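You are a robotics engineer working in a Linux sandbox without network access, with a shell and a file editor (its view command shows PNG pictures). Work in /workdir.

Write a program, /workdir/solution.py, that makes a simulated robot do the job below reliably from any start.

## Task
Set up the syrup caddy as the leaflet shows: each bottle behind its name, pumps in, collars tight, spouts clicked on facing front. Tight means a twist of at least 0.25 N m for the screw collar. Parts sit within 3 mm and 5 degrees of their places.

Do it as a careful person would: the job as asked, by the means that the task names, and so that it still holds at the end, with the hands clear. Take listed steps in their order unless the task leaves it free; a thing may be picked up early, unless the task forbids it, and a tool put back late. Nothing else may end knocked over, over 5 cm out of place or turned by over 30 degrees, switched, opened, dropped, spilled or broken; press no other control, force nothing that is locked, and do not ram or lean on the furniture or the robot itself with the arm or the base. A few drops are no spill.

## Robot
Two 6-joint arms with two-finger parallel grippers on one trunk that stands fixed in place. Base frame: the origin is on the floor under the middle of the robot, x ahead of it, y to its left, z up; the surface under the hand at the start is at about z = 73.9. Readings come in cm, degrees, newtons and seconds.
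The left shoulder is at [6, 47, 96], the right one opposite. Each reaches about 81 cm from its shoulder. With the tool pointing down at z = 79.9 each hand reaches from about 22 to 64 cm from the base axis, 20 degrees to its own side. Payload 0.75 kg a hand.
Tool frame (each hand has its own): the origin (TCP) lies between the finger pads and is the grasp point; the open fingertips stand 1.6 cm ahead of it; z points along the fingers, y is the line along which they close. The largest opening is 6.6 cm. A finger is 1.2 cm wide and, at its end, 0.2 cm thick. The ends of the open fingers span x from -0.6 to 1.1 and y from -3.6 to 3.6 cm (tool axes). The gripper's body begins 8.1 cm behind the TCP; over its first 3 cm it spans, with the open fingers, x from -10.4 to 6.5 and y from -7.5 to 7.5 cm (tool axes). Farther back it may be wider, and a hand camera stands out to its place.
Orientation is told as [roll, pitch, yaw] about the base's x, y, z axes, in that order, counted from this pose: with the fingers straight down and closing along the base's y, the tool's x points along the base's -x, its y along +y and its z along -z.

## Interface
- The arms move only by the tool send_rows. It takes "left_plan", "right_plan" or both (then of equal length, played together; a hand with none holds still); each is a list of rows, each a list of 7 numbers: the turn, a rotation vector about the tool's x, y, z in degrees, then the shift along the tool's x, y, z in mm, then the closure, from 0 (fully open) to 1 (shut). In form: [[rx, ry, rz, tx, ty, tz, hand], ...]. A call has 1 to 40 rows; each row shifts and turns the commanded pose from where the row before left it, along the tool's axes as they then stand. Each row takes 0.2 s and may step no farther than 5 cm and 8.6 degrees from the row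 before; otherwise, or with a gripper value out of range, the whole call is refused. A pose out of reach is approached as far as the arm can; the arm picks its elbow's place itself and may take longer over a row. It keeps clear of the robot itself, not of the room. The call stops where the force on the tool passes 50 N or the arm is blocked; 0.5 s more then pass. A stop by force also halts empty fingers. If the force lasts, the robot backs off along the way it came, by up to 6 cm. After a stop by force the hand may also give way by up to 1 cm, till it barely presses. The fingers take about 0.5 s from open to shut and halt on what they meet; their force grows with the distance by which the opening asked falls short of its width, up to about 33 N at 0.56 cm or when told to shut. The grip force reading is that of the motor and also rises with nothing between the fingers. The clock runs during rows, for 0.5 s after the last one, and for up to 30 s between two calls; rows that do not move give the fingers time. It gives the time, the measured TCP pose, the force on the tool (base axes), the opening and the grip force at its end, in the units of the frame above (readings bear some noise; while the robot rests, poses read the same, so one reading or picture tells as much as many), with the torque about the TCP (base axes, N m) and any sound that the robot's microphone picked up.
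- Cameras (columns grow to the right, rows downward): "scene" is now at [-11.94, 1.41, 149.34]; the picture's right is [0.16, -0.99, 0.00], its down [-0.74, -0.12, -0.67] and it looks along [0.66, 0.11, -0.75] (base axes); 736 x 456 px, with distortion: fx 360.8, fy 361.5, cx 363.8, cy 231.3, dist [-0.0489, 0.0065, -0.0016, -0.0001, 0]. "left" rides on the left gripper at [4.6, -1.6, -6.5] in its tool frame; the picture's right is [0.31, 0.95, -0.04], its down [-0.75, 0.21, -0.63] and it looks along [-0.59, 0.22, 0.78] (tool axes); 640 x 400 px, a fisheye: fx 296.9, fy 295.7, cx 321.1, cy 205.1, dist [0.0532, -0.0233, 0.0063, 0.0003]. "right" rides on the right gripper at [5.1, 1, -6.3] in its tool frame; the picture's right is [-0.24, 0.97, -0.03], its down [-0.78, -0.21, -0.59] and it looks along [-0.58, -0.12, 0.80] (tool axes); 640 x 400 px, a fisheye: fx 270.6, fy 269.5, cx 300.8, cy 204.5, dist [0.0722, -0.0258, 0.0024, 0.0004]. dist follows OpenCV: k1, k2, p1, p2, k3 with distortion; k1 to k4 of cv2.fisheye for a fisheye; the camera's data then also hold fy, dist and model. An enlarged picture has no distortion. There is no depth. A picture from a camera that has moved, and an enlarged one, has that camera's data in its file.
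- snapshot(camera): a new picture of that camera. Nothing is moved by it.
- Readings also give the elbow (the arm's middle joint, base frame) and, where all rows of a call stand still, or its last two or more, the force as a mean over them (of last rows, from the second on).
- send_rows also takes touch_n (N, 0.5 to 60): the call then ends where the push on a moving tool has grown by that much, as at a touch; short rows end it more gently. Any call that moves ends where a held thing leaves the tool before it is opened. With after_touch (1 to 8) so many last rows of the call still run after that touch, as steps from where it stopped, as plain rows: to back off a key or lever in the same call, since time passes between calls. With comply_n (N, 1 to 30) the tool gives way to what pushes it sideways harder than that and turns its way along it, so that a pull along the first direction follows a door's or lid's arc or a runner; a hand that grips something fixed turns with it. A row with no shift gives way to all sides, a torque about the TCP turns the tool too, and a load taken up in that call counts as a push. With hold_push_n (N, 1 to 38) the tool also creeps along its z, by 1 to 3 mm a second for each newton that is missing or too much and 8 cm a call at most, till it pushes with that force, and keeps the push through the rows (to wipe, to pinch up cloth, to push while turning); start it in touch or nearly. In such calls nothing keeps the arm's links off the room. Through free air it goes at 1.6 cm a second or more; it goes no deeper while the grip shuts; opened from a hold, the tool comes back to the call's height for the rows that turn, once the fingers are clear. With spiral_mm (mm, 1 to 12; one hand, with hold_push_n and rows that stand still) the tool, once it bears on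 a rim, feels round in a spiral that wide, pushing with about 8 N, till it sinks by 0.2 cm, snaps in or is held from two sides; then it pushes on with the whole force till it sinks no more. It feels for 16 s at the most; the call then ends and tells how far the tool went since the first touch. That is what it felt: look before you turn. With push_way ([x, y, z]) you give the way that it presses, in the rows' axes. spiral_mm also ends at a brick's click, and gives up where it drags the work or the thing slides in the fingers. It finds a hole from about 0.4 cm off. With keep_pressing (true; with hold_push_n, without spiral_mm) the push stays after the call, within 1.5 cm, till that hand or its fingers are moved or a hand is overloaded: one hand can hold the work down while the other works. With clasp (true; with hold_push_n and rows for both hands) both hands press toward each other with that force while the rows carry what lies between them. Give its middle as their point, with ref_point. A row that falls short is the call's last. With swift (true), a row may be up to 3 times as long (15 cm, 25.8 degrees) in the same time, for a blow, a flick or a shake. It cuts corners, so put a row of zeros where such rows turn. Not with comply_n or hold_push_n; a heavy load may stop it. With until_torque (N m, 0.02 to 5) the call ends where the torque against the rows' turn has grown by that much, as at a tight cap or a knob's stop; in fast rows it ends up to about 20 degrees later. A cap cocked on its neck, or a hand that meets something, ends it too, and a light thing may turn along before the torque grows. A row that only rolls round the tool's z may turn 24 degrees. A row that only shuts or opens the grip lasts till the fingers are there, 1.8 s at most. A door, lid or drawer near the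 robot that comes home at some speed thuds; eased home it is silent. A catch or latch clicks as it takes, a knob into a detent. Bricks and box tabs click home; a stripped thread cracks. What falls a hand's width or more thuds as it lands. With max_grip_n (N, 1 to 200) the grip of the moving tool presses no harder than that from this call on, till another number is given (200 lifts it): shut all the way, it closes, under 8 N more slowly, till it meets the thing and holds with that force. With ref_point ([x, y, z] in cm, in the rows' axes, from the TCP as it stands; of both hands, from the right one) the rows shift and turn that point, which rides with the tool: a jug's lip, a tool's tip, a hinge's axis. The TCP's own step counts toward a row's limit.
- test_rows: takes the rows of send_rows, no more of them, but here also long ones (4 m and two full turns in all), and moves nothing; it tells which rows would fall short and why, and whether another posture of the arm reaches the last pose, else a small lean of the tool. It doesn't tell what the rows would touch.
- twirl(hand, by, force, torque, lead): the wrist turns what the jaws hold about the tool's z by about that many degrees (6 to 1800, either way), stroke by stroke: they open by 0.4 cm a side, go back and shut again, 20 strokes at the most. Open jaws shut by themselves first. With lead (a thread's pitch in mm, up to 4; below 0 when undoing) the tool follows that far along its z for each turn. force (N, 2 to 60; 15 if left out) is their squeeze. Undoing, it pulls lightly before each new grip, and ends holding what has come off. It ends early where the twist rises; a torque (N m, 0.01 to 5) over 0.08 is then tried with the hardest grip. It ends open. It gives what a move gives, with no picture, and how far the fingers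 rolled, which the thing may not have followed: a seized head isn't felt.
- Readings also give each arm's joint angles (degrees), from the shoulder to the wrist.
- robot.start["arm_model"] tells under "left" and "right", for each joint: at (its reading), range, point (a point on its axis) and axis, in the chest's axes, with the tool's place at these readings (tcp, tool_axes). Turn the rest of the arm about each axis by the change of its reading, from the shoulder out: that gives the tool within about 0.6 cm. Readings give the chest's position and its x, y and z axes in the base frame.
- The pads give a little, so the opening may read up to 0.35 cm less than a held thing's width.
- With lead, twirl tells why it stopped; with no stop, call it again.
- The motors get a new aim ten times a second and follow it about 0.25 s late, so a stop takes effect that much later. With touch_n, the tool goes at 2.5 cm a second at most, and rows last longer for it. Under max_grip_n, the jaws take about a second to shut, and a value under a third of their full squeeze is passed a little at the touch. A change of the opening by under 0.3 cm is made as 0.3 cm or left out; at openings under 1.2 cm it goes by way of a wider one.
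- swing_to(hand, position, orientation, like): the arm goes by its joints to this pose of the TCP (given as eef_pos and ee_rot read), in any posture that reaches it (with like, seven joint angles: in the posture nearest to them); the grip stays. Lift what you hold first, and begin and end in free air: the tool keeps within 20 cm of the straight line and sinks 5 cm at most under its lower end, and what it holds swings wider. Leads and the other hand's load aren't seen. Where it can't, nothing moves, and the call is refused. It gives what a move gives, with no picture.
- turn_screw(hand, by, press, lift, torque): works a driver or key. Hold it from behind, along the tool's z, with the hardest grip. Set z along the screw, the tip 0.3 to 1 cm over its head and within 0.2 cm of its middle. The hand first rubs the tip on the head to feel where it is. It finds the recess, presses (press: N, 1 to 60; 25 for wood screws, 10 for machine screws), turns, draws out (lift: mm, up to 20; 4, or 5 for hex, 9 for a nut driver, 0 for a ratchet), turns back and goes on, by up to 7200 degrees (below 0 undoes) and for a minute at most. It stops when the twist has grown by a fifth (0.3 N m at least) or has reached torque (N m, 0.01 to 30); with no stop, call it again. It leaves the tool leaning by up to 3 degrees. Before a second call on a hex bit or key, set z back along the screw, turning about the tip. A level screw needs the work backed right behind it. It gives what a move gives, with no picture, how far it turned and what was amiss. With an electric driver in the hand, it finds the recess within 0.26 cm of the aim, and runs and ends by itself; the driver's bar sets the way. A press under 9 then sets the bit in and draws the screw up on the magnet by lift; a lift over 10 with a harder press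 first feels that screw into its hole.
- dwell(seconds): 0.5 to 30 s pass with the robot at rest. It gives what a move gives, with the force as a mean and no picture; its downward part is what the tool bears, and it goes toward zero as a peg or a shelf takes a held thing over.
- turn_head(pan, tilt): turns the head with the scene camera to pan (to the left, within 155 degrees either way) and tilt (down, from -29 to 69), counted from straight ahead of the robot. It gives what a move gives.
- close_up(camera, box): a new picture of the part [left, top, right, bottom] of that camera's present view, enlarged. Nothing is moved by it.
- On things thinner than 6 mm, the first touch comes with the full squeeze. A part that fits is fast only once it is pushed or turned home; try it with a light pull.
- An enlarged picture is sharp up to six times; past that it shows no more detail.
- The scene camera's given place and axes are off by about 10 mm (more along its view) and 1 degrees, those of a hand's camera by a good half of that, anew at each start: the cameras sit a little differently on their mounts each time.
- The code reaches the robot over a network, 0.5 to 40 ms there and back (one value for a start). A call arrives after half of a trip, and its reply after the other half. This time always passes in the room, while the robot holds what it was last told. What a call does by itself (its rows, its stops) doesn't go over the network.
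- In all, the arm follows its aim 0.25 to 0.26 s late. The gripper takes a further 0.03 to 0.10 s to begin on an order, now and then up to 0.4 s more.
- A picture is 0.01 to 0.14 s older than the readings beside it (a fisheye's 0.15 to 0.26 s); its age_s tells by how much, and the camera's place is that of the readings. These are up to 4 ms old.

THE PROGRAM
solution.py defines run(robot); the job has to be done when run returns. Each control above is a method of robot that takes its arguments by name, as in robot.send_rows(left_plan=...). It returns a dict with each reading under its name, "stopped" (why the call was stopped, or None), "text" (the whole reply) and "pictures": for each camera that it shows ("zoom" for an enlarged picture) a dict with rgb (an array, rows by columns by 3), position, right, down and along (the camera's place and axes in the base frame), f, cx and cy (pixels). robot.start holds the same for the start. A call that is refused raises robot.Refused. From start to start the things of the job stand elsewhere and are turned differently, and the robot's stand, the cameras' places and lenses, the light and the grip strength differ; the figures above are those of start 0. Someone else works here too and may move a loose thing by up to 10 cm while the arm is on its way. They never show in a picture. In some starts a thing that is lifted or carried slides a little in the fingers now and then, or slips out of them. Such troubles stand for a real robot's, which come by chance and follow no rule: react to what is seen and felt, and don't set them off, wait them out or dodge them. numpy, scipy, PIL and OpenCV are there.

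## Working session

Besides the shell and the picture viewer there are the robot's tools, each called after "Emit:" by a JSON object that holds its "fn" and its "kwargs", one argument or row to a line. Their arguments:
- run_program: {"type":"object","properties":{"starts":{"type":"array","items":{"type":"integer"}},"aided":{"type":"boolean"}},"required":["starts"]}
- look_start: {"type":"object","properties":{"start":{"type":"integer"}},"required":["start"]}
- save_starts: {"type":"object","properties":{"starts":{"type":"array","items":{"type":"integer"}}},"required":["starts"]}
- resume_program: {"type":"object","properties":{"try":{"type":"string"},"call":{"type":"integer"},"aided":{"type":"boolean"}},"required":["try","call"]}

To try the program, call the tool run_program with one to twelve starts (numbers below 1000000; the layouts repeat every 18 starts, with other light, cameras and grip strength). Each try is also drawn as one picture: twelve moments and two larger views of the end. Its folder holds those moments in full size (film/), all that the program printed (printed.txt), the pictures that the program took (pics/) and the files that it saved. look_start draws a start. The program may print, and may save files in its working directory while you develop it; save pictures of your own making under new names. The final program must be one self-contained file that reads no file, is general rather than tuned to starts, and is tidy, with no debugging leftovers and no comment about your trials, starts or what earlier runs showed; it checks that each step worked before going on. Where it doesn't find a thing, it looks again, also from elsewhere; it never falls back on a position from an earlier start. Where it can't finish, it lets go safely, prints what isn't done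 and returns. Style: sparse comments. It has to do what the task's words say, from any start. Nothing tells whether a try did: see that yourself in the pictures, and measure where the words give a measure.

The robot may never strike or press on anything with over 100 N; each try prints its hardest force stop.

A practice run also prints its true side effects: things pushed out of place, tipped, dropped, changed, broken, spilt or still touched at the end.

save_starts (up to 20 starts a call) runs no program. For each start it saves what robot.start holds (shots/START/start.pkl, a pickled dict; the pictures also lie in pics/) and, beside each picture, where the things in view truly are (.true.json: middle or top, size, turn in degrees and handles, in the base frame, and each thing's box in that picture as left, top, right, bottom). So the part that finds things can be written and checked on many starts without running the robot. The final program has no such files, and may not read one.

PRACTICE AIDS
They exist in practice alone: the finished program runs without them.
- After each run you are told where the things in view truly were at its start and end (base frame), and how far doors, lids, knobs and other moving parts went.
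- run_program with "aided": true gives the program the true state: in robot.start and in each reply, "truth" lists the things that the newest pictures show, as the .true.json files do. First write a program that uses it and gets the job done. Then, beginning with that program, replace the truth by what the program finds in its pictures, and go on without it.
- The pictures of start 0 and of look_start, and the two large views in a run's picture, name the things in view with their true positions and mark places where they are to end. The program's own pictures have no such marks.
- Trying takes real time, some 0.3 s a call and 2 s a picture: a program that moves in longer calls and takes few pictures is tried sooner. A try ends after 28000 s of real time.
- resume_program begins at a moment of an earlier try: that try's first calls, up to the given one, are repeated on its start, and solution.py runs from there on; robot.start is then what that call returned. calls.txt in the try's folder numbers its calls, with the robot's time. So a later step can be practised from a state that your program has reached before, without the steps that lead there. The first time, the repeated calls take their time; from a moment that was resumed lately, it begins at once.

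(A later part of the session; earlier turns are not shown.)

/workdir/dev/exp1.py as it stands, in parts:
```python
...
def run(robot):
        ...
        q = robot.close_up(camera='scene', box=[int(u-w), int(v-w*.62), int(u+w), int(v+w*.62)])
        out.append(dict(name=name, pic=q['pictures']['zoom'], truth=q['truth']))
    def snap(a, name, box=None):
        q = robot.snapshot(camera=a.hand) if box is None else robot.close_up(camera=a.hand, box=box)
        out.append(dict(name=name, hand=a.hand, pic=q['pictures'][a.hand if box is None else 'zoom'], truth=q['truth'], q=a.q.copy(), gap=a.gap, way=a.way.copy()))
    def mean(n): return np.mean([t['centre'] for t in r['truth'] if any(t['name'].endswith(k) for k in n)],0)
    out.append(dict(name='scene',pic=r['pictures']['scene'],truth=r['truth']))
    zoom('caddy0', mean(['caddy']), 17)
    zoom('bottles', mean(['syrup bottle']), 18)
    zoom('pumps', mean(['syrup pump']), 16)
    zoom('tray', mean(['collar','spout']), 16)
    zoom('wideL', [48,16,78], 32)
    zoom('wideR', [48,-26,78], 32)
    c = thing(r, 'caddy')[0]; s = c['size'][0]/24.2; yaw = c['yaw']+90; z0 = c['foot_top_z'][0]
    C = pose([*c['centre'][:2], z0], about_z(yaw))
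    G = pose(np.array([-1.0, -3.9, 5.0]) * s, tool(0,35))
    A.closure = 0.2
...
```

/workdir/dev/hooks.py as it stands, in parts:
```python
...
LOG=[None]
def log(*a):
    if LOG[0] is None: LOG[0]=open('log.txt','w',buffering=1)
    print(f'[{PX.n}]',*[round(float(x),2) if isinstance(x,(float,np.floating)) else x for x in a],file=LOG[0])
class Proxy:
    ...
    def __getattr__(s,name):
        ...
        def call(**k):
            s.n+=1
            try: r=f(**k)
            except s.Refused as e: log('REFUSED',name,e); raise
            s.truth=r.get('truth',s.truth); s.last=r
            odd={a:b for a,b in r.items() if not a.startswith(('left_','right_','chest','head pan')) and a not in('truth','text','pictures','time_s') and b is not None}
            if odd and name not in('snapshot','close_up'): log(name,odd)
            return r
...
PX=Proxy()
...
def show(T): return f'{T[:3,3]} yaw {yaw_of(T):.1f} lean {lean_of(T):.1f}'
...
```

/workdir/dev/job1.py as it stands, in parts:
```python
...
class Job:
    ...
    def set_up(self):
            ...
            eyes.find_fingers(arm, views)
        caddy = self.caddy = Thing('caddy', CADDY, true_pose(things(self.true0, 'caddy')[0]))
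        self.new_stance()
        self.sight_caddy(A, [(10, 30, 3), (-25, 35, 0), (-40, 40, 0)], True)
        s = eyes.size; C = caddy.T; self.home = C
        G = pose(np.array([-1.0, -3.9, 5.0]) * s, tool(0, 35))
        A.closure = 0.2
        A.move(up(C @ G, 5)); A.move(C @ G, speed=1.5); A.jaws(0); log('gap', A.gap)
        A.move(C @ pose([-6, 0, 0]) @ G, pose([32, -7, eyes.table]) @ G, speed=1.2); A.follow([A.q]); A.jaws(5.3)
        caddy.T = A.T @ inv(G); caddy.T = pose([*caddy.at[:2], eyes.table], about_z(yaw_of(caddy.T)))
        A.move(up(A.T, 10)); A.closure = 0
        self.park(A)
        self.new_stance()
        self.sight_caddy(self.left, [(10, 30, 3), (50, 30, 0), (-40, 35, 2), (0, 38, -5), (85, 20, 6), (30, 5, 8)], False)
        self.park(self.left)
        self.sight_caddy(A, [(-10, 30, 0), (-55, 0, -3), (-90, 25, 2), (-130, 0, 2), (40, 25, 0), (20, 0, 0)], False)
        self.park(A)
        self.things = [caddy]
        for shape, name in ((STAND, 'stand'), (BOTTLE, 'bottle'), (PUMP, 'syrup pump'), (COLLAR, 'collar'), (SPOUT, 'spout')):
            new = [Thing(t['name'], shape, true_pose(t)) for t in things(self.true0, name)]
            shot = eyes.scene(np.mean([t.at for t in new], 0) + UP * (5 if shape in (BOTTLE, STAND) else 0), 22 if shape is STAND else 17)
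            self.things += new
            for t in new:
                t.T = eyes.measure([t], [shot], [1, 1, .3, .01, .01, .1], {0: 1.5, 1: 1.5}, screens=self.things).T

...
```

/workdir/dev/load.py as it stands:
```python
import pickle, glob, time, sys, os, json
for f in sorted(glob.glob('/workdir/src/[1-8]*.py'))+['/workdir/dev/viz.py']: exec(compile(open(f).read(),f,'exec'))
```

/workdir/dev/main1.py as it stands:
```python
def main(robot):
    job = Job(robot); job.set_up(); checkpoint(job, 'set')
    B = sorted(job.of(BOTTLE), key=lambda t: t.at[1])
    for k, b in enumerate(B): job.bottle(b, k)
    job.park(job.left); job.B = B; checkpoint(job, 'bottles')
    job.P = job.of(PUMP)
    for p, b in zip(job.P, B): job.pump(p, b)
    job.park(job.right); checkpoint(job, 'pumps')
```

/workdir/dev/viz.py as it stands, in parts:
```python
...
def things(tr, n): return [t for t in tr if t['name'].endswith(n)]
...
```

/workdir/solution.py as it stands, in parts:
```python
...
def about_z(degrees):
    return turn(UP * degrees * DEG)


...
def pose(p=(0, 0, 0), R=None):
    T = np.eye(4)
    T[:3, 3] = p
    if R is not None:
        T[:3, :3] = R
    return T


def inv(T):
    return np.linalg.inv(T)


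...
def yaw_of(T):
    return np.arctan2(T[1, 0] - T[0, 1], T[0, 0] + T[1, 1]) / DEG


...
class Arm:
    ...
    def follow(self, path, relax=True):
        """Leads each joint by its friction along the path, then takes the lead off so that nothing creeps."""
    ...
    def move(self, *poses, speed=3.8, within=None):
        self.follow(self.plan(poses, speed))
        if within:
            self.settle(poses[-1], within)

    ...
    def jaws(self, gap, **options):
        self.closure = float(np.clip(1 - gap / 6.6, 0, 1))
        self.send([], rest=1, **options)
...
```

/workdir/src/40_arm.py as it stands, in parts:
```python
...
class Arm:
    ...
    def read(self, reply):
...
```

```bash
cd /workdir; tail -4 runs/008_start0/log.txt | cut -c1-200; cut -c1-230 runs/008_start4/log.txt | sed 's/ syrup bottle//; s/  */ /g'
```

```text
               ~~~^^^
ValueError: cannot convert float NaN to integer

[70] END real 112.91 cpu 15.93
[1] send_rows {"left joints allow a turn about the tool's z of": [150.0, -190.0]}
[3] send_rows {"right joints allow a turn about the tool's z of": [190.0, -150.0]}
[7] send_rows {"left joints allow a turn about the tool's z of": [160.0, -190.0]}
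[9] send_rows {"right joints allow a turn about the tool's z of": [190.0, -160.0]}
[11] see caddy 1 [11] sc 0.75 seen 1.00 x [-2.28 -0.22 3.84] [-0. 0. 0.5] [47.22 -2.82 76.84] yaw -9.5 lean 0.1 | true [49.5 -3. 73. ] yaw -10 tilt 0 0.3s
[12] send_rows {"right joints allow a turn about the tool's z of": [200.0, -150.0]}
[14] see caddy 1 [14] sc 0.68 seen 0.66 x [ 0.68 0.17 -0.64] [ 1.4 0.1 -3.9] [49.96 -2.8 73.41] yaw -13.4 lean 1.4 | true [49.5 -3. 73. ] yaw -10 tilt 0 0.3s
[15] send_rows {"right joints allow a turn about the tool's z of": [110.0, -230.0]}
[17] see caddy 1 [17] sc 0.74 seen 0.51 x [-0.11 0.06 0.03] [-0.1 0.1 0.2] [48.78 -2.96 73.65] yaw -9.8 lean 0.2 | true [49.5 -3. 73. ] yaw -10 tilt 0 0.3s
[18] send_rows {"right joints allow a turn about the tool's z of": [90.0, -260.0]}
[20] see caddy 1 [20] sc 0.71 seen 0.61 x [-0. 0.03 0.04] [0.1 0.2 0.1] [48.85 -2.96 73.8 ] yaw -9.9 lean 0.2 | true [49.5 -3. 73. ] yaw -10 tilt 0 0.3s
[20] calibrated 1.03 73.77 [48.91 -2.98 73.77] yaw -9.9 lean 0.0 | true [49.5 -3. 73. ] yaw -10 tilt 0 [ 0.26 -0.49 -0.25 0.2 2.02 -3.22 0. -0.01 -0.01 0.13 0.01 0. ] [-0. -0. -0.] [-0.21 0.53 0.78 -0. 0. 0.01]
[21] send_rows {"right joints allow a turn about the tool's z of": [80.0, -260.0]}
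[22] send_rows {"right joints allow a turn about the tool's z of": [80.0, -270.0]}
[23] send_rows {"right joints allow a turn about the tool's z of": [80.0, -270.0]}
[23] gap 2.66
[24] send_rows {"right joints allow a turn about the tool's z of": [50.0, -130.0]}
[25] send_rows {"right joints allow a turn about the tool's z of": [50.0, -140.0]}
[26] send_rows {"right joints allow a turn about the tool's z of": [50.0, -140.0]}
[27] send_rows {"right joints allow a turn about the tool's z of": [70.0, -280.0]}
[28] send_rows {"right joints allow a turn about the tool's z of": [180.0, -160.0]}
[30] see caddy 1 [30] sc 0.76 seen 1.00 x [ 0.42 -0.04 -0.01] [-0.2 -0.2 -2.8] [34.4 -8.21 73.76] yaw -7.8 lean 0.3 | true [34.9 -8.2 73. ] yaw -8 tilt 0 0.3s
[31] send_rows {"left joints allow a turn about the tool's z of": [150.0, -200.0]}
[33] see caddy 1 [33] sc 0.70 seen 0.77 x [ 0.3 1.08 -1.17] [ 2.5 -0.4 -4. ] [34.82 -7.16 72.58] yaw -11.7 lean 2.5 | true [34.9 -8.2 73. ] yaw -8 tilt 0 0.5s
[34] send_rows {"left joints allow a turn about the tool's z of": [100.0, -250.0]}
[36] see caddy 1 [36] sc 0.73 seen 0.68 x [0.01 0.18 0.04] [ 0.6 0.1 -0.2] [34.88 -8.3 73.71] yaw -8.6 lean 0.6 | true [34.9 -8.2 73. ] yaw -8 tilt 0 0.3s
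[37] send_rows {"left joints allow a turn about the tool's z of": [240.0, -100.0]}
[39] see caddy 1 [39] sc 0.77 seen 0.91 x [ 0.19 -0.07 0.17] [-0.4 -0.2 0.1] [35.08 -8.61 73.77] yaw -8.4 lean 0.4 | true [34.9 -8.2 73. ] yaw -8 tilt 0 0.5s
[40] send_rows {"left joints allow a turn about the tool's z of": [180.0, -170.0]}
[42] see caddy 1 [42] sc 0.73 seen 0.63 x [-0.03 -0.13 0.01] [-0.4 0.2 0.1] [34.91 -8.67 73.46] yaw -8.6 lean 0.4 | true [34.9 -8.2 73. ] yaw -8 tilt 0 0.4s
[43] send_rows {"left joints allow a turn about the tool's z of": [70.0, -270.0]}
[45] see caddy 1 [45] sc 0.74 seen 0.83 x [ 0.01 -0.05 -0.02] [-0.2 0.2 -0.1] [35.09 -8.66 73.28] yaw -8.9 lean 0.3 | true [34.9 -8.2 73. ] yaw -8 tilt 0 0.4s
[46] send_rows {"left joints allow a turn about the tool's z of": [130.0, -210.0]}
[48] see caddy 1 [48] sc 0.58 seen 0.97 x [0.05 0.04 0.02] [ 0. -0.1 0. ] [35.18 -8.6 73.29] yaw -8.9 lean 0.1 | true [34.9 -8.2 73. ] yaw -8 tilt 0 0.5s
[48] calibrated 1.04 73.24 [35.14 -8.62 73.24] yaw -9.0 lean 0.0 | true [34.9 -8.2 73. ] yaw -8 tilt 0 [ 0.09 -0.19 -0.21 1.39 -1.88 1.97 -0. 0.02 -0. -0.06 0.27 0. ] [-0. -0. -0.02] [-0.68 0. 1.09 -0. 0.01 0
[49] send_rows {"left joints allow a turn about the tool's z of": [150.0, -190.0]}
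[51] send_rows {"right joints allow a turn about the tool's z of": [140.0, -210.0]}
[53] see caddy 1 [53] sc 0.75 seen 0.60 x [ 0.04 0.07 -0.01] [ 0.1 -0.2 0.1] [35.19 -8.56 73.23] yaw -8.9 lean 0.3 | true [34.9 -8.2 73. ] yaw -8 tilt 0 0.4s
[54] send_rows {"right joints allow a turn about the tool's z of": [110.0, -230.0]}
[56] see caddy 1 [56] sc 0.66 seen 0.60 x [0.04 0.01 0.02] [-0. -0.2 0.1] [35.14 -8.61 73.26] yaw -8.9 lean 0.2 | true [34.9 -8.2 73. ] yaw -8 tilt 0 0.4s
[57] send_rows {"right joints allow a turn about the tool's z of": [60.0, -290.0]}
[59] see caddy 1 [59] sc 0.73 seen 0.47 x [ 0.05 -0.14 0. ] [-0.2 -0.1 -0.1] [35.15 -8.74 73.25] yaw -9.1 lean 0.2 | true [34.9 -8.2 73. ] yaw -8 tilt 0 0.3s
[60] send_rows {"right joints allow a turn about the tool's z of": [40.0, -300.0]}
[62] see caddy 1 [62] sc 0.63 seen 0.49 x [-0.02 0.06 0.03] [-0. -0.4 0. ] [35.16 -8.52 73.32] yaw -9.0 lean 0.4 | true [34.9 -8.2 73. ] yaw -8 tilt 0 0.2s
[63] send_rows {"right joints allow a turn about the tool's z of": [240.0, -110.0]}
[65] see caddy 1 [65] sc 0.73 seen 0.54 x [ 0.01 -0.1 0.03] [-0.3 -0.2 -0.1] [35.18 -8.66 73.32] yaw -9.1 lean 0.4 | true [34.9 -8.2 73. ] yaw -8 tilt 0 0.2s
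[66] send_rows {"right joints allow a turn about the tool's z of": [190.0, -150.0]}
[68] see caddy 1 [68] sc 0.71 seen 0.55 x [-0.02 -0.03 0.01] [ 0.1 -0.4 0. ] [35.15 -8.57 73.3 ] yaw -9.0 lean 0.4 | true [34.9 -8.2 73. ] yaw -8 tilt 0 0.2s
[68] calibrated 1.04 73.27 [35.16 -8.57 73.27] yaw -9.0 lean 0.0 | true [34.9 -8.2 73. ] yaw -8 tilt 0 [-0.79 0.02 -0.61 0.14 1.86 -2.84 0. 0.01 -0.02 0.14 0.33 0. ] [-0. -0.01 -0.01] [-0.76 -0.03 1.18 -0. 0.02 0
[69] send_rows {"right joints allow a turn about the tool's z of": [180.0, -160.0]}
[71] see pump stand 1 [71] sc 0.67 seen 0.99 x [-0.22 -0.57 0.27] [-0.1 -0.2 -0.5] [ 51.17 -33.01 73.27] yaw 17.5 lean 0.2 | true [ 51.2 -32.4 73. ] yaw 18 tilt 0 0.1s
[72] see palm sugar 1 [72] sc 0.75 seen 1.00 x [ 0.34 -0.85 0.21] [ 0.2 -0. -0.3] [53.02 23.13 74.01] yaw 29.7 lean 0.2 | true [52.3 23.7 73.8] yaw 30 tilt 0 0.1s
[72] see melon 1 [72] sc 0.70 seen 1.00 x [-0.59 -0.92 0.14] [ 0. -0.1 -0.8] [51.34 30.54 73.94] yaw 91.2 lean 0.1 | true [50.4 31.1 73.8] yaw 92 tilt 0 0.0s
[72] see rose 1 [72] sc 0.69 seen 1.00 x [ 0.29 -0.88 0.23] [ 0.1 -0. -0.6] [55.7 16. 74.03] yaw 21.4 lean 0.1 | true [55.1 16.7 73.8] yaw 22 tilt 0 0.0s
[73] see syrup pump 1 [73] sc 0.75 seen 0.68 x [-0.85 -0.2 0.09] [-0. -0.1 -0. ] [ 56.07 -25.13 84.76] yaw 95.0 lean 0.1 | true [ 55.8 -24.3 84.67] yaw 95 tilt 0 0.1s
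[73] see syrup pump 1 [73] sc 0.77 seen 0.74 x [ 0.31 -0.87 0.09] [ 0.1 -0. -0. ] [ 57.95 -31.09 84.75] yaw -4.0 lean 0.1 | true [ 57.7 -30.2 84.67] yaw -4 tilt 0 0.0s
[73] see syrup pump 1 [73] sc 0.78 seen 0.74 x [0.9 0.32 0.09] [ 0. 0.1 -0. ] [ 59.82 -37.05 84.76] yaw -102.0 lean 0.1 | true [ 59.7 -36.1 84.67] yaw -102 tilt 0 0.0s
[74] see screw collar 1 [74] sc 0.77 seen 1.00 x [-0.26 0.57 0.18] [-0. 0.1 -0. ] [ 50.73 -25.72 74.08] yaw 158.0 lean 0.1 | true [ 50.7 -25.1 73.9] yaw 158 tilt 0 0.1s
[74] see screw collar 1 [74] sc 0.77 seen 1.00 x [0.58 0.39 0.18] [ 0.1 0. -0. ] [ 53.13 -32.2 74.08] yaw -129.0 lean 0.1 | true [ 53.2 -31.5 73.9] yaw -129 tilt 0 0.0s
[74] see screw collar 1 [74] sc 0.73 seen 0.98 x [-0.42 -0.57 0.16] [-0.1 -0.1 -0. ] [ 54.41 -40.68 74.06] yaw 21.0 lean 0.1 | true [ 54.6 -40. 73.9] yaw 21 tilt 0 0.0s
[75] see pump spout 1 [75] sc 0.69 seen 0.91 x [-0.2 -0.52 0.04] [ 0. -0.1 -0.7] [ 42.55 -28.93 73.94] yaw 25.3 lean 0.2 | true [ 42.51 -28.38 73.9 ] yaw 26 tilt 0 0.1s
[75] see pump spout 1 [75] sc 0.72 seen 0.90 x [-0.57 -0.2 0.04] [-0. -0.1 -0.6] [ 45.15 -35.29 73.94] yaw 63.4 lean 0.1 | true [ 45.22 -34.69 73.9 ] yaw 64 tilt 0 0.0s
[75] see pump spout 1 [75] sc 0.64 seen 0.91 x [ 0.07 -0.58 -0.02] [ 0. -0. -1.] [ 45.71 -40.34 73.88] yaw -21.0 lean 0.0 | true [ 45.84 -39.77 73.9 ] yaw -20 tilt 0 0.0s
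[75] CHECKPOINT set
[75] BOTTLE 0
[75] plan 8.57 35 0 1.61
[76] send_rows {"left joints allow a turn about the tool's z of": [170.0, -170.0]}
[78] send_rows {"left joints allow a turn about the tool's z of": [170.0, -170.0]}
[79] see rose 1 [79] sc 0.65 seen 0.85 x [-0.01 0.2 -0.15] [-0. -0.1 -0.4] [55.62 16.18 73.88] yaw 21.0 lean 0.2 | true [55.1 16.7 73.8] yaw 22 tilt 0 0.1s
[80] send_rows {"left joints allow a turn about the tool's z of": [170.0, -180.0]}
[80] at grasp [-0.17 0.02 -0.05]
[81] send_rows {"left joints allow a turn about the tool's z of": [170.0, -180.0]}
[81] settled [-0.09 0.07 -0.07]
[82] send_rows {"left joints allow a turn about the tool's z of": [170.0, -180.0]}
[82] gap 2.52 2.43 32.4 [-0.12 -0.03 -0.05]
[83] send_rows {"left joints allow a turn about the tool's z of": [170.0, -180.0]}
[83] lifted off [-0.02 -0.15 -0.27] F [ 0.2 -0.6 -4.6] M [ 0.06 0. -0.02] gap 2.52 [55.6 16.03 76.1 ] yaw 20.9 lean 0.1 | true [55.1 16.5 76.1] yaw 22 tilt 1
[84] see rose 1 [84] sc 0.57 seen 0.91 x [-0.03 -0.02 0.04] [ 0.5 0.1 -0.2] [55.55 15.92 76.09] yaw 20.8 lean 0.6 | true [55.1 16.5 76.1] yaw 22 tilt 1 0.1s
[85] send_rows {"left joints allow a turn about the tool's z of": [180.0, -170.0]}
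[85] over off [ 0.08 -0.18 0.24] F [-2.7 8.2 -3.5] M [-0.1 -0.03 0.01] gap 2.52 [ 33.97 -16.74 80.4 ] yaw -9.0 lean 0.3 | true [ 33.6 -16.3 80.3] yaw -8 tilt 0
[87] see rose 1 [86, 87] sc 0.50 seen 0.75 x [ 0.01 0. -0.01] [-0.1 -0.2 -0.2] [ 33.97 -16.77 80.4 ] yaw -8.7 lean 0.5 | true [ 33.6 -16.3 80.3] yaw -8 tilt 0 0.2s
[87] see caddy 1 [86] sc 0.70 seen 0.05 x [ 0.21 -0.01 0.04] [-0. -0. 0.1] [35.37 -8.62 73.32] yaw -9.0 lean 0.0 | true [34.9 -8.2 73. ] yaw -8 tilt 0 0.0s
[87] see caddy 1 [87] sc 0.72 seen 0.64 x [0. 0. 0.] [-0. -0. 0.] [35.16 -8.57 73.27] yaw -9.0 lean 0.0 | true [34.9 -8.2 73. ] yaw -8 tilt 0 0.0s
[88] send_rows {"left joints allow a turn about the tool's z of": [180.0, -170.0]}
[89] send_rows {"left joints allow a turn about the tool's z of": [170.0, -170.0]}
[90] send_rows {"left joints allow a turn about the tool's z of": [180.0, -170.0]}
[90] settled off [ 0.02 -0. -0.07] F [ 0.4 -0.4 -3.1] M [ 0.04 0.07 -0.05] gap 2.52 [ 33.91 -16.57 78.88] yaw -8.9 lean 0.1 | true [ 33.6 -16.2 78.8] yaw -8 tilt 0
[91] send_rows {"left joints allow a turn about the tool's z of": [180.0, -170.0]}
[91] z=3 off [0.07 0.02 2.6 ] F [-0.3 -2.6 -2.6] M [ 0.09 0.01 -0.07] gap 2.52 [ 33.96 -16.55 76.75] yaw -9.0 lean 0.2 | true [ 33.7 -16.2 76.7] yaw -8 tilt 0
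[92] send_rows {"left joints allow a turn about the tool's z of": [180.0, -170.0]}
[92] z=1 off [0.1 0.02 0.85] F [-0.5 1.6 -3.1] M [-0.04 0.03 -0.01] gap 2.52 [ 33.99 -16.54 75. ] yaw -8.9 lean 0.1 | true [ 33.7 -16.1 74.9] yaw -8 tilt 0
[93] send_rows {"left joints allow a turn about the tool's z of": [180.0, -170.0]}
[93] z=-0.3 off [ 0.3 -0.26 -0.01] F [ 1.1 -2.2 5.1] M [0.25 0.12 0.06] gap 2.52 [ 34.19 -16.83 74.14] yaw -9.1 lean 0.8 | true [ 33.8 -16.3 74.1] yaw -8 tilt 0
[94] send_rows {"left joints allow a turn about the tool's z of": [180.0, -170.0]}
[95] send_rows {"left joints allow a turn about the tool's z of": [180.0, -170.0]}
[95] open off [ 0.29 -0.26 0.05] F [-1.2 3. 0.1] M [-0.04 -0.01 0.01] gap 5.03 [ 34.18 -16.83 74.2 ] yaw -9.1 lean 0.9 | true [ 33.8 -16.3 74.1] yaw -8 tilt 0
[96] send_rows {"left joints allow a turn about the tool's z of": [180.0, -170.0]}
[97] see rose 1 [97] sc 0.62 seen 0.88 x [ 0.15 -0.05 0.08] [0.2 0.2 0.3] [ 34.03 -16.64 74.24] yaw -8.7 lean 0.2 | true [ 33.8 -16.3 74.1] yaw -8 tilt 0 0.0s
[98] send_rows {"left joints allow a turn about the tool's z of": [180.0, -170.0]}
[98] BOTTLE 1
[98] plan 19.21 25 0 1.74
[99] send_rows {"left joints allow a turn about the tool's z of": [170.0, -170.0]}
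[101] send_rows {"left joints allow a turn about the tool's z of": [170.0, -170.0]}
[102] see palm sugar 1 [102] sc 0.65 seen 0.99 x [-0.09 0.21 -0.14] [-0.1 0.1 -0.5] [52.84 23.27 73.88] yaw 29.3 lean 0.1 | true [52.3 23.7 73.8] yaw 30 tilt 0 0.1s
[103] send_rows {"left joints allow a turn about the tool's z of": [170.0, -180.0]}
[103] at grasp [-0.16 0. -0.06]
[104] send_rows {"left joints allow a turn about the tool's z of": [170.0, -180.0]}
[105] send_rows {"left joints allow a turn about the tool's z of": [170.0, -180.0]}
[105] settled [-0. 0.07 -0.04]
[106] send_rows {"left joints allow a turn about the tool's z of": [170.0, -180.0]}
[106] gap 2.52 2.43 32.8 [ 0. 0.05 -0.04]
[107] send_rows {"left joints allow a turn about the tool's z of": [170.0, -170.0]}
[107] lifted off [ 0.12 0.01 -0.29] F [ 3.4 -1.8 -4.3] M [ 0.04 0.08 -0.03] gap 2.52 [52.96 23.28 76.09] yaw 29.2 lean 0.2 | true [52.4 23.8 76.1] yaw 30 tilt 0
[108] see palm sugar 1 [108] sc 0.62 seen 0.89 x [-0.01 0.07 0.01] [ 0.6 -0.1 0.6] [52.98 23.28 76.09] yaw 28.4 lean 0.1 | true [52.4 23.8 76.1] yaw 30 tilt 0 0.1s
[109] send_rows {"left joints allow a turn about the tool's z of": [170.0, -180.0]}
[109] over off [0.12 0.02 0.1 ] F [-2.9 6.3 -4. ] M [-0.07 -0.1 -0.01] gap 2.52 [35.27 -8.55 80.25] yaw -9.1 lean 0.1 | true [34.9 -8.2 80.1] yaw -8 tilt 0
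[111] see palm sugar 1 [110, 111] sc 0.46 seen 0.70 x [-0.02 -0. 0.05] [-0.4 0.3 -1.7] [35.19 -8.57 80.22] yaw -7.3 lean 0.5 | true [34.9 -8.2 80.2] yaw -8 tilt 0 0.2s
[111] see caddy 1 [110] sc 0.63 seen 0.41 x [0.16 0.02 0.07] [-0. -0. 0.1] [35.32 -8.58 73.34] yaw -8.9 lean 0.0 | true [34.9 -8.2 73. ] yaw -8 tilt 0 0.0s
[111] see caddy 1 [111] sc 0.73 seen 0.78 x [-0.03 -0. 0. ] [ 0. -0. 0.] [35.13 -8.57 73.28] yaw -9.0 lean 0.0 | true [34.9 -8.2 73. ] yaw -8 tilt 0 0.0s
[112] send_rows {"left joints allow a turn about the tool's z of": [160.0, -180.0]}
[113] send_rows {"left joints allow a turn about the tool's z of": [160.0, -180.0]}
[114] send_rows {"left joints allow a turn about the tool's z of": [160.0, -180.0]}
[115] send_rows {"left joints allow a turn about the tool's z of": [160.0, -180.0]}
[116] send_rows {"left joints allow a turn about the tool's z of": [160.0, -180.0]}
[117] send_rows {"left joints allow a turn about the tool's z of": [160.0, -180.0]}
[117] settled off [-0.08 0.05 0.07] F [-1. 3.2 -5.2] M [-0.13 -0.03 0.02] gap 2.52 [35.08 -8.52 79.02] yaw -9.0 lean 0.3 | true [34.8 -8.2 78.9] yaw -9 tilt 0
[118] send_rows {"left joints allow a turn about the tool's z of": [160.0, -180.0]}
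[118] z=3 off [-0.02 0.08 2.61] F [-2.7 2.8 -3.8] M [-0.12 -0.15 0. ] gap 2.52 [35.14 -8.49 76.76] yaw -8.9 lean 0.4 | true [34.8 -8.1 76.7] yaw -9 tilt 0
[119] send_rows {"left joints allow a turn about the tool's z of": [160.0, -180.0]}
[119] z=1 off [ 0.02 -0.01 0.71] F [ 0.4 -2.2 -3.1] M [ 0.07 -0.01 0.01] gap 2.52 [35.18 -8.58 74.86] yaw -9.1 lean 0.1 | true [34.9 -8.2 74.8] yaw -9 tilt 0
[120] send_rows {"left joints allow a turn about the tool's z of": [160.0, -180.0]}
[120] z=-0.3 off [ 0.17 -0.21 0.01] F [-0.4 1.7 -2.5] M [-0.09 -0.02 -0.01] gap 2.52 [35.33 -8.78 74.16] yaw -8.9 lean 0.5 | true [34.9 -8.3 74.1] yaw -9 tilt 0
[121] send_rows {"left joints allow a turn about the tool's z of": [160.0, -180.0]}
[122] send_rows {"left joints allow a turn about the tool's z of": [160.0, -180.0]}
[122] open off [ 0.14 -0.27 0.07] F [ 1.8 -1.7 -0.1] M [0.08 0.02 0. ] gap 5.0 [35.3 -8.84 74.22] yaw -8.7 lean 0.6 | true [34.9 -8.3 74.1] yaw -9 tilt 0
[123] send_rows {"left joints allow a turn about the tool's z of": [160.0, -180.0]}
[124] see palm sugar 1 [124] sc 0.68 seen 0.88 x [0.12 0.01 0.09] [ 0. 0.1 -0.5] [35.28 -8.58 74.24] yaw -9.5 lean 0.1 | true [34.9 -8.3 74.1] yaw -9 tilt 0 0.0s
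[125] send_rows {"left joints allow a turn about the tool's z of": [160.0, -180.0]}
[125] BOTTLE 2
[125] plan 29.43 25 -40 11.09
[126] send_rows {"left joints allow a turn about the tool's z of": [110.0, -230.0]}
[128] send_rows {"left joints allow a turn about the tool's z of": [110.0, -240.0]}
[129] see melon 1 [129] sc 0.65 seen 0.99 x [ 0.19 0.31 -0.06] [-0.3 0. -0.7] [51.03 30.72 73.88] yaw 90.5 lean 0.3 | true [50.4 31.1 73.8] yaw 92 tilt 0 0.1s
[130] send_rows {"left joints allow a turn about the tool's z of": [100.0, -240.0]}
[130] at grasp [-0.23 0.09 -0.04]
[131] send_rows {"left joints allow a turn about the tool's z of": [100.0, -240.0]}
[132] send_rows {"left joints allow a turn about the tool's z of": [100.0, -240.0]}
[132] settled [-0.1 -0. -0.05]
[133] send_rows {"left joints allow a turn about the tool's z of": [100.0, -240.0]}
[133] gap 2.44 2.36 33.6 [-0.07 -0.04 -0.07]
[134] send_rows {"left joints allow a turn about the tool's z of": [100.0, -240.0]}
[134] lifted off [ 0.05 -0.11 -0.18] F [ 3. -0.5 -5. ] M [ 0.02 0.12 -0.07] gap 2.44 [51.08 30.61 76.2 ] yaw 90.7 lean 0.3 | true [50.5 31.1 76.2] yaw 92 tilt 0
[135] see melon 1 [135] sc 0.60 seen 0.88 x [-0.06 -0.02 0.04] [ 0.2 0.1 -0. ] [51.05 30.53 76.18] yaw 90.7 lean 0.1 | true [50.5 31.1 76.2] yaw 92 tilt 0 0.1s
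[136] send_rows {'stopped': 'stopped in row 20 (left hand): the held thing left the tool; the commanded pose is now the measured one', "left joints allow a turn about the tool's z of": [140.0, -200.0], 'stopped in row 20 (left han
[137] Traceback (most recent call last):
 File "solution.py", line 947, in run
 try: main(PX)
 ~~~~^^^^
 File "solution.py", line 1129, in main
 for k, b in enumerate(B): job.bottle(b, k)
 ~~~~~~~~~~^^^^^^
 File "solution.py", line 1085, in bottle
 arm.move(mid, up(P, 6), speed=2); self.state(arm, part, up(goal, 6), 'over')
 ~~~~~~~~^^^^^^^^^^^^^^^^^^^^^^^^
 File "solution.py", line 702, in move
 self.follow(self.plan(poses, speed))
 ~~~~~~~~~~~^^^^^^^^^^^^^^^^^^^^^^^^^
 File "solution.py", line 683, in follow
 self.send(aims + aims[-1:] + [path[-1] + self.lead(path[-1], way * (0.4 if relax else 1))])
 ~~~~~~~~~^^^^^^^^^^^^^^^^^^^^^^^^^^^^^^^^^^^^^^^^^^^^^^^^^^^^^^^^^^^^^^^^^^^^^^^^^^^^^^^^^^
 File "solution.py", line 674, in send
 raise Trouble(f"the {self.hand} arm was stopped: {reply['stopped'] or 'out of reach'}")
<run_path>.Trouble: the left arm was stopped: stopped in row 20 (left hand): the held thing left the tool; the commanded pose is now the measured one

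[137] END real 196.29 cpu 16.4
```

```bash
cd /workdir && ls runs/008_start4 runs/008_start4/film; grep -n "held thing" runs/008_start4/log.txt | head -1; tail -3 runs/008_start4/calls.txt; python3 dev/ov.py 008_start4 3 0.75 108 110 111 124 129 135
```

```text
runs/008_start4:
calls.txt
ck_set.pkl
film
film.png
fits.pkl
log.txt
pics
printed.txt
solution.py

runs/008_start4/film:
00_0s.png
01_11s.png
02_32s.png
03_49s.png
04_68s.png
05_85s.png
06_103s.png
07_134s.png
08_159s.png
09_178s.png
10_212s.png
11_239s.png
154:[136] send_rows {'stopped': 'stopped in row 20 (left hand): the held thing left the tool; the commanded pose is now the measured one', "left joints allow a turn about the tool's z of": [140.0, -200.0], 'stopped in row 20 (left hand)': 'the held thing left the tool; the commanded pose is now the measured one'}
135 232.6 s close_up
136 237.8 s send_rows
137 238.6 s swing_toTraceback (most recent call last):
  File "/workdir/dev/ov.py", line 10, in <module>
    n=int(a.rstrip('r')); v=load_view(run,n); im=cv2.resize(v.rgb[...,::-1].astype(np.uint8),None,fx=k,fy=k,interpolation=cv2.INTER_AREA)
                            ~~~~~~~~~^^^^^^^
  File "/workdir/dev/ov.py", line 4, in load_view
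    f=glob.glob(f'/workdir/runs/{run}/pics/{n:03d}_*.png')[0]; pic=json.load(open(f[:-3]+'json')); pic['rgb']=cv2.imread(f)[...,::-1]; return View(pic)
      ~~~~~~~~~~~~~~~~~~~~~~~~~~~~~~~~~~~~~~~~~~~~~~~~~~~~^^^
IndexError: list index out of range
```

View /workdir/runs/008_start4/film.png

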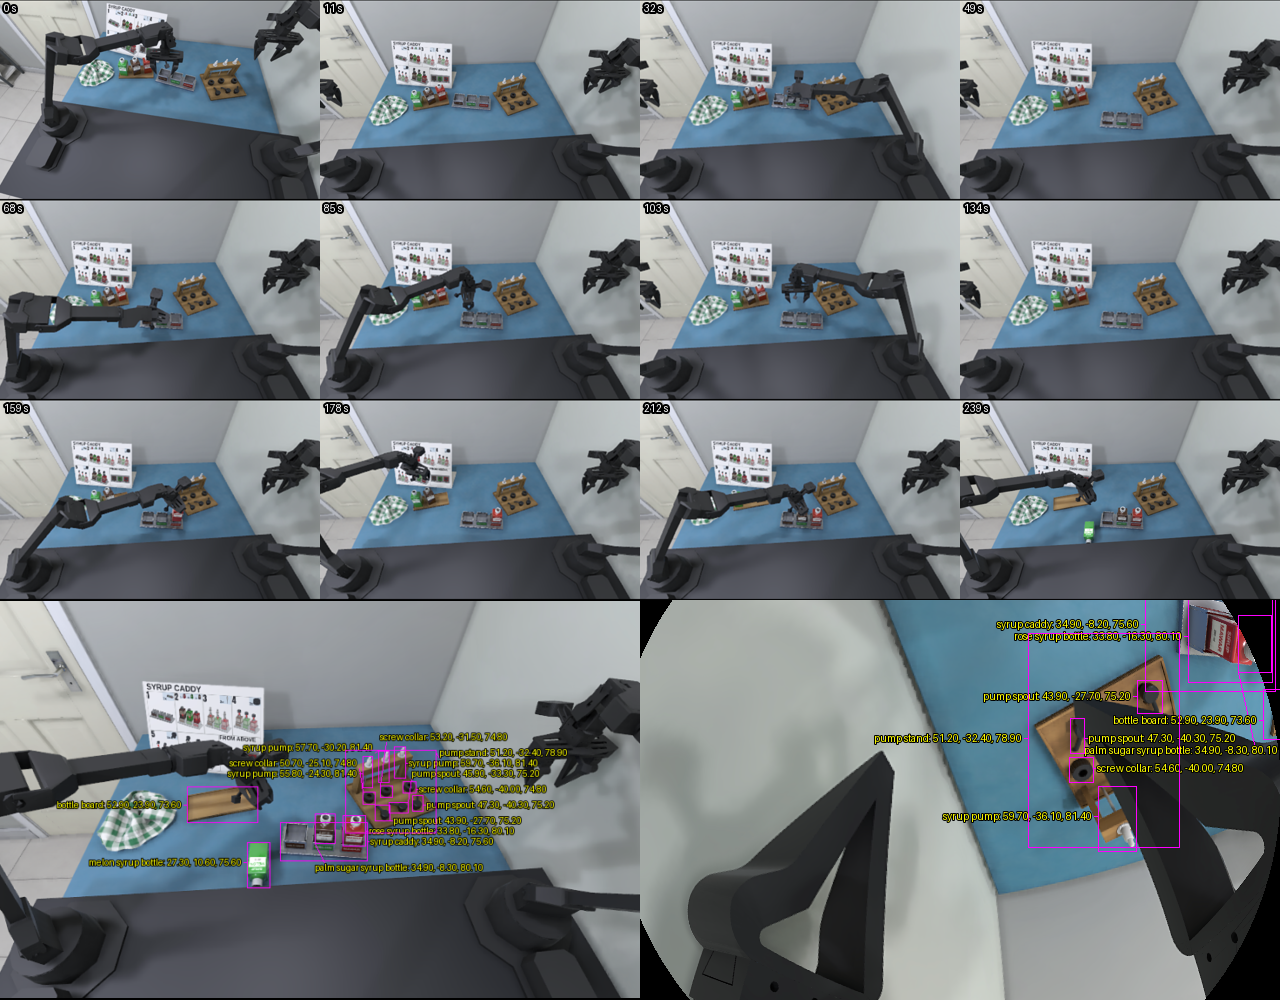

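View /workdir/pics/a.png

```text
The path /workdir/pics/a.png does not exist. Please provide a valid path.
```

```bash
cd /workdir && ls runs/008_start4/pics | grep png | tr '\n' ' '; ls runs/008_start4/pics | tail -3; df -h . | tail -1; du -sh runs
```

```text
000_left.png 000_right.png 000_scene.png 008_scene.png 010_left.png 012_right.png 013_zoom.png 017_right.png 021_right.png 024_right.png 037_zoom.png 041_left.png 045_left.png 049_left.png 053_left.png 057_left.png 061_left.png 068_right.png 072_right.png 076_right.png 079_right.png 083_right.png 086_right.png 090_zoom.png 091_zoom.png 092_zoom.png 093_zoom.png 094_zoom.png 099_zoom.png 105_zoom.png 107_zoom.png 108_zoom.png 120_zoom.png 126_zoom.png 133_zoom.png 135_zoom.png 136_zoom.png 151_zoom.png 157_zoom.png 163_zoom.png 157_zoom.png
163_zoom.json
163_zoom.png
/dev/vda        252G  2.3G   79G   3% /
549M	runs
```

```bash
cd /workdir && python3 - <<'E'
s=open('dev/ov.py').read()
s=s.replace("f=glob.glob(f'/workdir/runs/{run}/pics/{n:03d}_*.png')[0]; pic","""calls=[int(l.split()[0]) for l in open(f'/workdir/runs/{run}/calls.txt') if 'snapshot' in l or 'close_up' in l]
    fs=sorted([f for f in glob.glob(f'/workdir/runs/{run}/pics/*.png') if not f.split('/')[-1].startswith('000')],key=lambda f:int(f.split('/')[-1].split('_')[0]))
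    f=dict(zip(calls[::-1],fs[::-1]))[n]; pic""")
open('dev/ov.py','w').write(s)
s=open('dev/hooks.py').read()
s=s.replace("('left_','right_','chest','head pan')","('left_','right_','chest','head pan','left joints allow','right joints allow','stopped in')")
s=s.replace("print(f'[{PX.n}]',*[round(float(x),2) if isinstance(x,(float,np.floating)) else x for x in a],file=LOG[0])","print(' '.join(' '.join(map(str,[PX.n]+[round(float(x),2) if isinstance(x,(float,np.floating)) else x for x in a])).replace('syrup ','').replace('[ ','[').split()),file=LOG[0])")
open('dev/hooks.py','w').write(s)
E
python3 dev/ov.py 008_start4 3 0.75 108 110 111 124 129 135
```

```text
(no output)
```

View /workdir/pics/a.png

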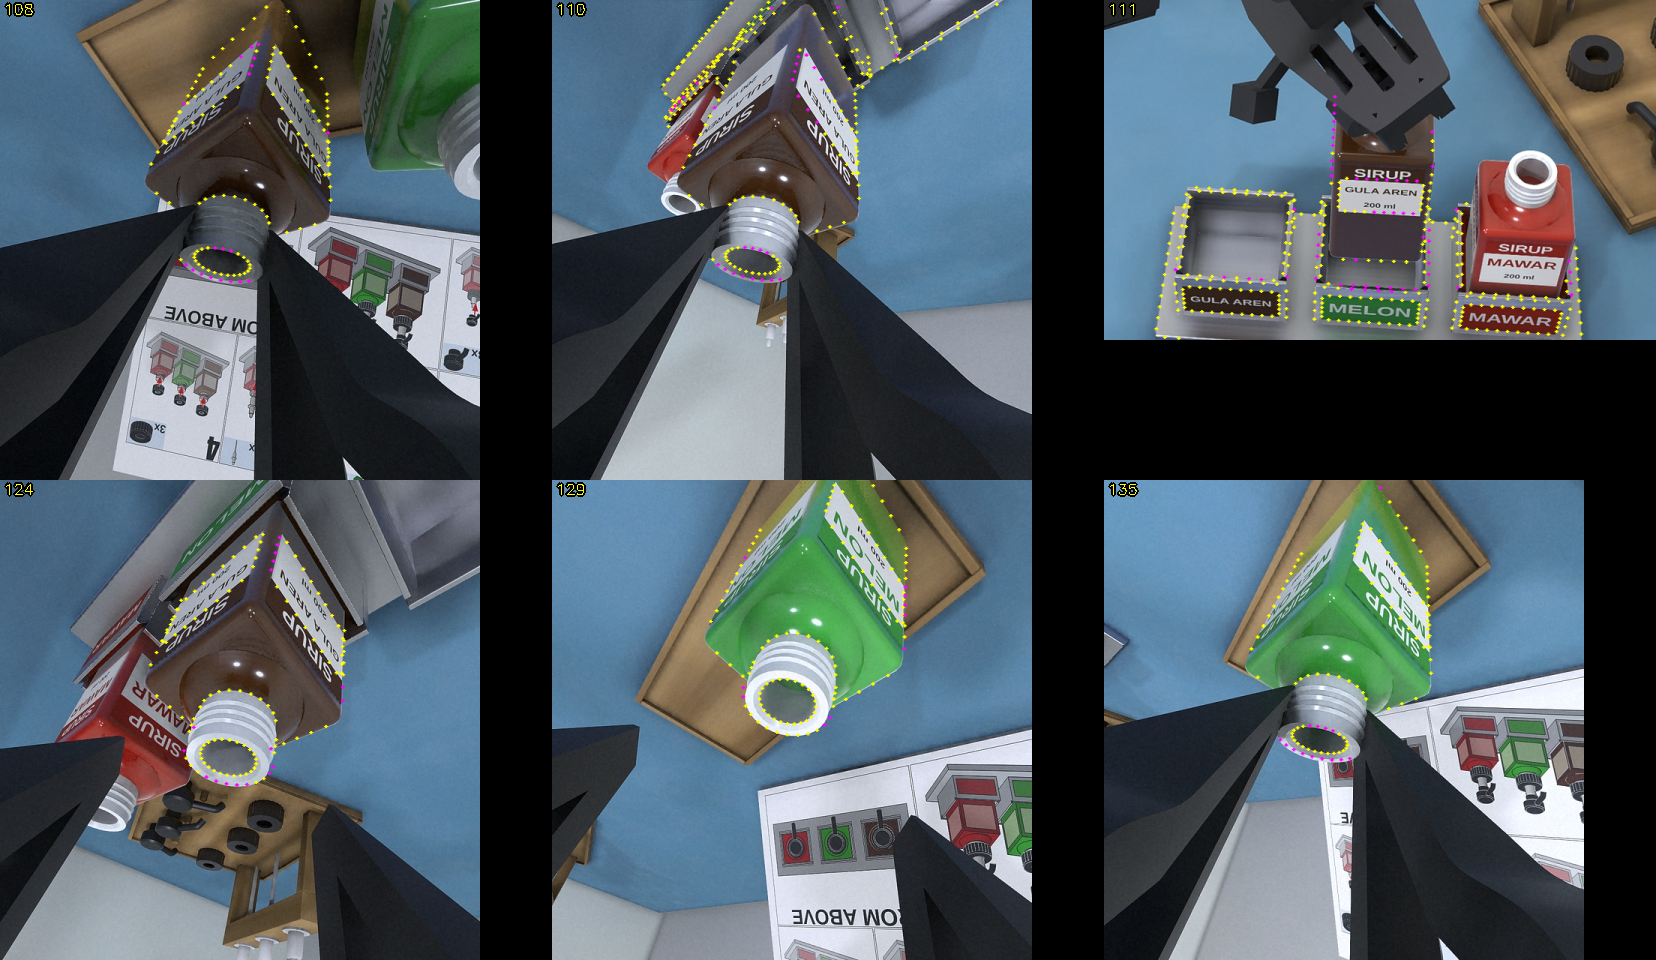

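```bash
cd /workdir && python3 - <<'E'
s=open('dev/job1.py').read()
s=s.replace("for t in things(self.true0, name)]","for t in things(self.true0, name) or things(self.robot.start['truth'], name)]")
s=s.replace("speed=1.2); A.follow([A.q]); A.jaws(5.3)","""speed=1.2)
        goal = pose([32, -7, eyes.table]); now = A.T @ inv(G); log('dragged', show(now), A.force, A.moment)
        A.move(pose([*(2 * goal - now)[:2, 3], eyes.table], about_z(-yaw_of(now))) @ G, speed=1); log('dragged', show(A.T @ inv(G)), A.force, A.moment)
        A.follow([A.q]); A.jaws(5.3)""")
open('dev/job1.py','w').write(s)
E
cat src/[1-5]*.py dev/hooks.py dev/job1.py dev/main1.py > solution.py && python3 -c "import solution"
```

```text
(no output)
```

Emit:
{"fn": "run_program", "kwargs": {
  "starts": [0,1],
  "aided": true
}}

```text
start 0: the program ran to its end; ended at 395 s after 238 calls; force stops 0; side effects: none; picture: runs/009_start0/film.png
truly, at the start (base frame, cm): syrup caddy middle [51.6, -4.4, 76.5], turned -90.0 degrees; melon syrup bottle middle [49.7, 23.1, 80.9], turned -85.0 degrees; syrup pump middle [60.3, -24.0, 82.4], turned 9.0 degrees; rose syrup bottle middle [52.0, 15.7, 80.9], turned 84.0 degrees; syrup pump middle [61.4, -30.4, 82.4], turned -93.0 degrees; palm sugar syrup bottle middle [49.8, 31.8, 80.9], turned 54.0 degrees; syrup pump middle [62.4, -36.7, 82.4], turned -59.0 degrees; screw collar middle [55.1, -26.0, 75.6], turned -57.0 degrees; pump spout middle [47.2, -27.7, 76.1], turned -94.0 degrees; screw collar middle [55.2, -32.9, 75.6], turned 162.0 degrees; pump spout middle [47.6, -31.8, 76.1], turned 105.0 degrees; screw collar middle [56.9, -38.8, 75.6], turned 49.0 degrees; pump spout middle [47.1, -39.8, 76.1], turned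 30.0 degrees; pump stand middle [54.4, -31.5, 79.8], turned -80.0 degrees; bottle board middle [51.5, 23.9, 74.5], turned -78.0 degrees
truly, at the end (base frame, cm): syrup caddy middle [33.2, -7.7, 76.5], turned -92.0 degrees; melon syrup bottle middle [33.3, -7.6, 81.1], turned 178.0 degrees; syrup pump middle [33.0, -16.0, 83.9], turned 35.0 degrees; rose syrup bottle middle [32.9, -16.0, 81.1], turned 87.0 degrees; syrup pump middle [33.4, -7.6, 83.9], turned -54.0 degrees; palm sugar syrup bottle middle [33.6, 0.7, 81.1], turned 87.0 degrees; syrup pump middle [33.7, 0.7, 83.9], turned -12.0 degrees; screw collar middle [55.1, -26.0, 75.6], turned -57.0 degrees; pump spout middle [47.2, -27.7, 76.1], turned -94.0 degrees; screw collar middle [55.2, -32.9, 75.6], turned 162.0 degrees; pump spout middle [47.6, -31.8, 76.1], turned 105.0 degrees; screw collar middle [56.9, -38.8, 75.6], turned 49.0 degrees; pump spout middle [47.1, -39.8, 76.1], turned 30.0 degrees; napkin middle [47.8, 49.6, 75.8], its own corners [[48.1, 47.8, 73.9], [52.5, 40.6, 74.9], [50.2, 38.9, 73.9], [36.7, 57.6, 73.9]], 31% lying open

start 1: the program ran to its end; ended at 201 s after 113 calls; force stops 0; side effects: none; picture: runs/009_start1/film.png
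truly, at the start (base frame, cm): syrup caddy middle [54.5, -9.9, 76.3], turned -71.0 degrees; rose syrup bottle middle [56.9, 11.7, 80.5], turned 0.0 degrees; syrup pump middle [64.2, -32.3, 82.0], turned -114.0 degrees; melon syrup bottle middle [58.3, 26.5, 80.5], turned -180.0 degrees; syrup pump middle [63.0, -38.4, 82.0], turned -97.0 degrees; palm sugar syrup bottle middle [55.1, 19.8, 80.5], turned 93.0 degrees; syrup pump middle [61.8, -44.5, 82.0], turned 50.0 degrees; screw collar middle [59.2, -31.1, 75.4], turned -67.0 degrees; pump spout middle [50.9, -30.5, 75.9], turned 68.0 degrees; screw collar middle [59.0, -35.9, 75.4], turned -9.0 degrees; pump spout middle [48.2, -36.2, 75.9], turned 153.0 degrees; screw collar middle [55.4, -41.9, 75.4], turned 169.0 degrees; pump spout middle [49.0, -41.9, 75.9], turned 88.0 degrees; pump stand middle [56.3, -37.1, 79.5], turned -101.0 degrees; bottle board middle [56.4, 19.6, 74.3], turned -98.0 degrees
truly, at the end (base frame, cm): syrup caddy middle [31.9, -6.7, 76.3], turned -90.0 degrees; rose syrup bottle middle [32.0, -14.9, 80.7], turned 0.0 degrees; syrup pump middle [63.2, -32.7, 82.0], turned -110.0 degrees; melon syrup bottle middle [58.3, 26.5, 80.5], turned -180.0 degrees; syrup pump middle [62.5, -38.8, 82.0], turned -93.0 degrees; palm sugar syrup bottle middle [54.2, 19.1, 80.5], turned 91.0 degrees; syrup pump middle [61.7, -45.0, 82.0], turned 54.0 degrees; screw collar middle [58.2, -31.7, 75.4], turned -64.0 degrees; pump spout middle [49.9, -31.6, 75.9], turned 72.0 degrees; screw collar middle [58.4, -36.6, 75.4], turned -5.0 degrees; pump spout middle [47.5, -37.5, 75.9], turned 157.0 degrees; screw collar middle [55.2, -42.8, 75.4], turned 173.0 degrees; pump spout middle [48.7,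 -43.2, 75.9], turned 91.0 degrees; bottle board middle [56.4, 19.6, 74.3], turned -98.0 degrees; napkin middle [50.2, 45.1, 75.6], its own corners [[50.4, 43.2, 73.7], [54.6, 36.0, 74.8], [52.2, 34.3, 73.7], [39.4, 53.4, 73.7]], 31% lying open; leaflet middle [80.3, 24.2, 86.9], turned -84.0 degrees
```

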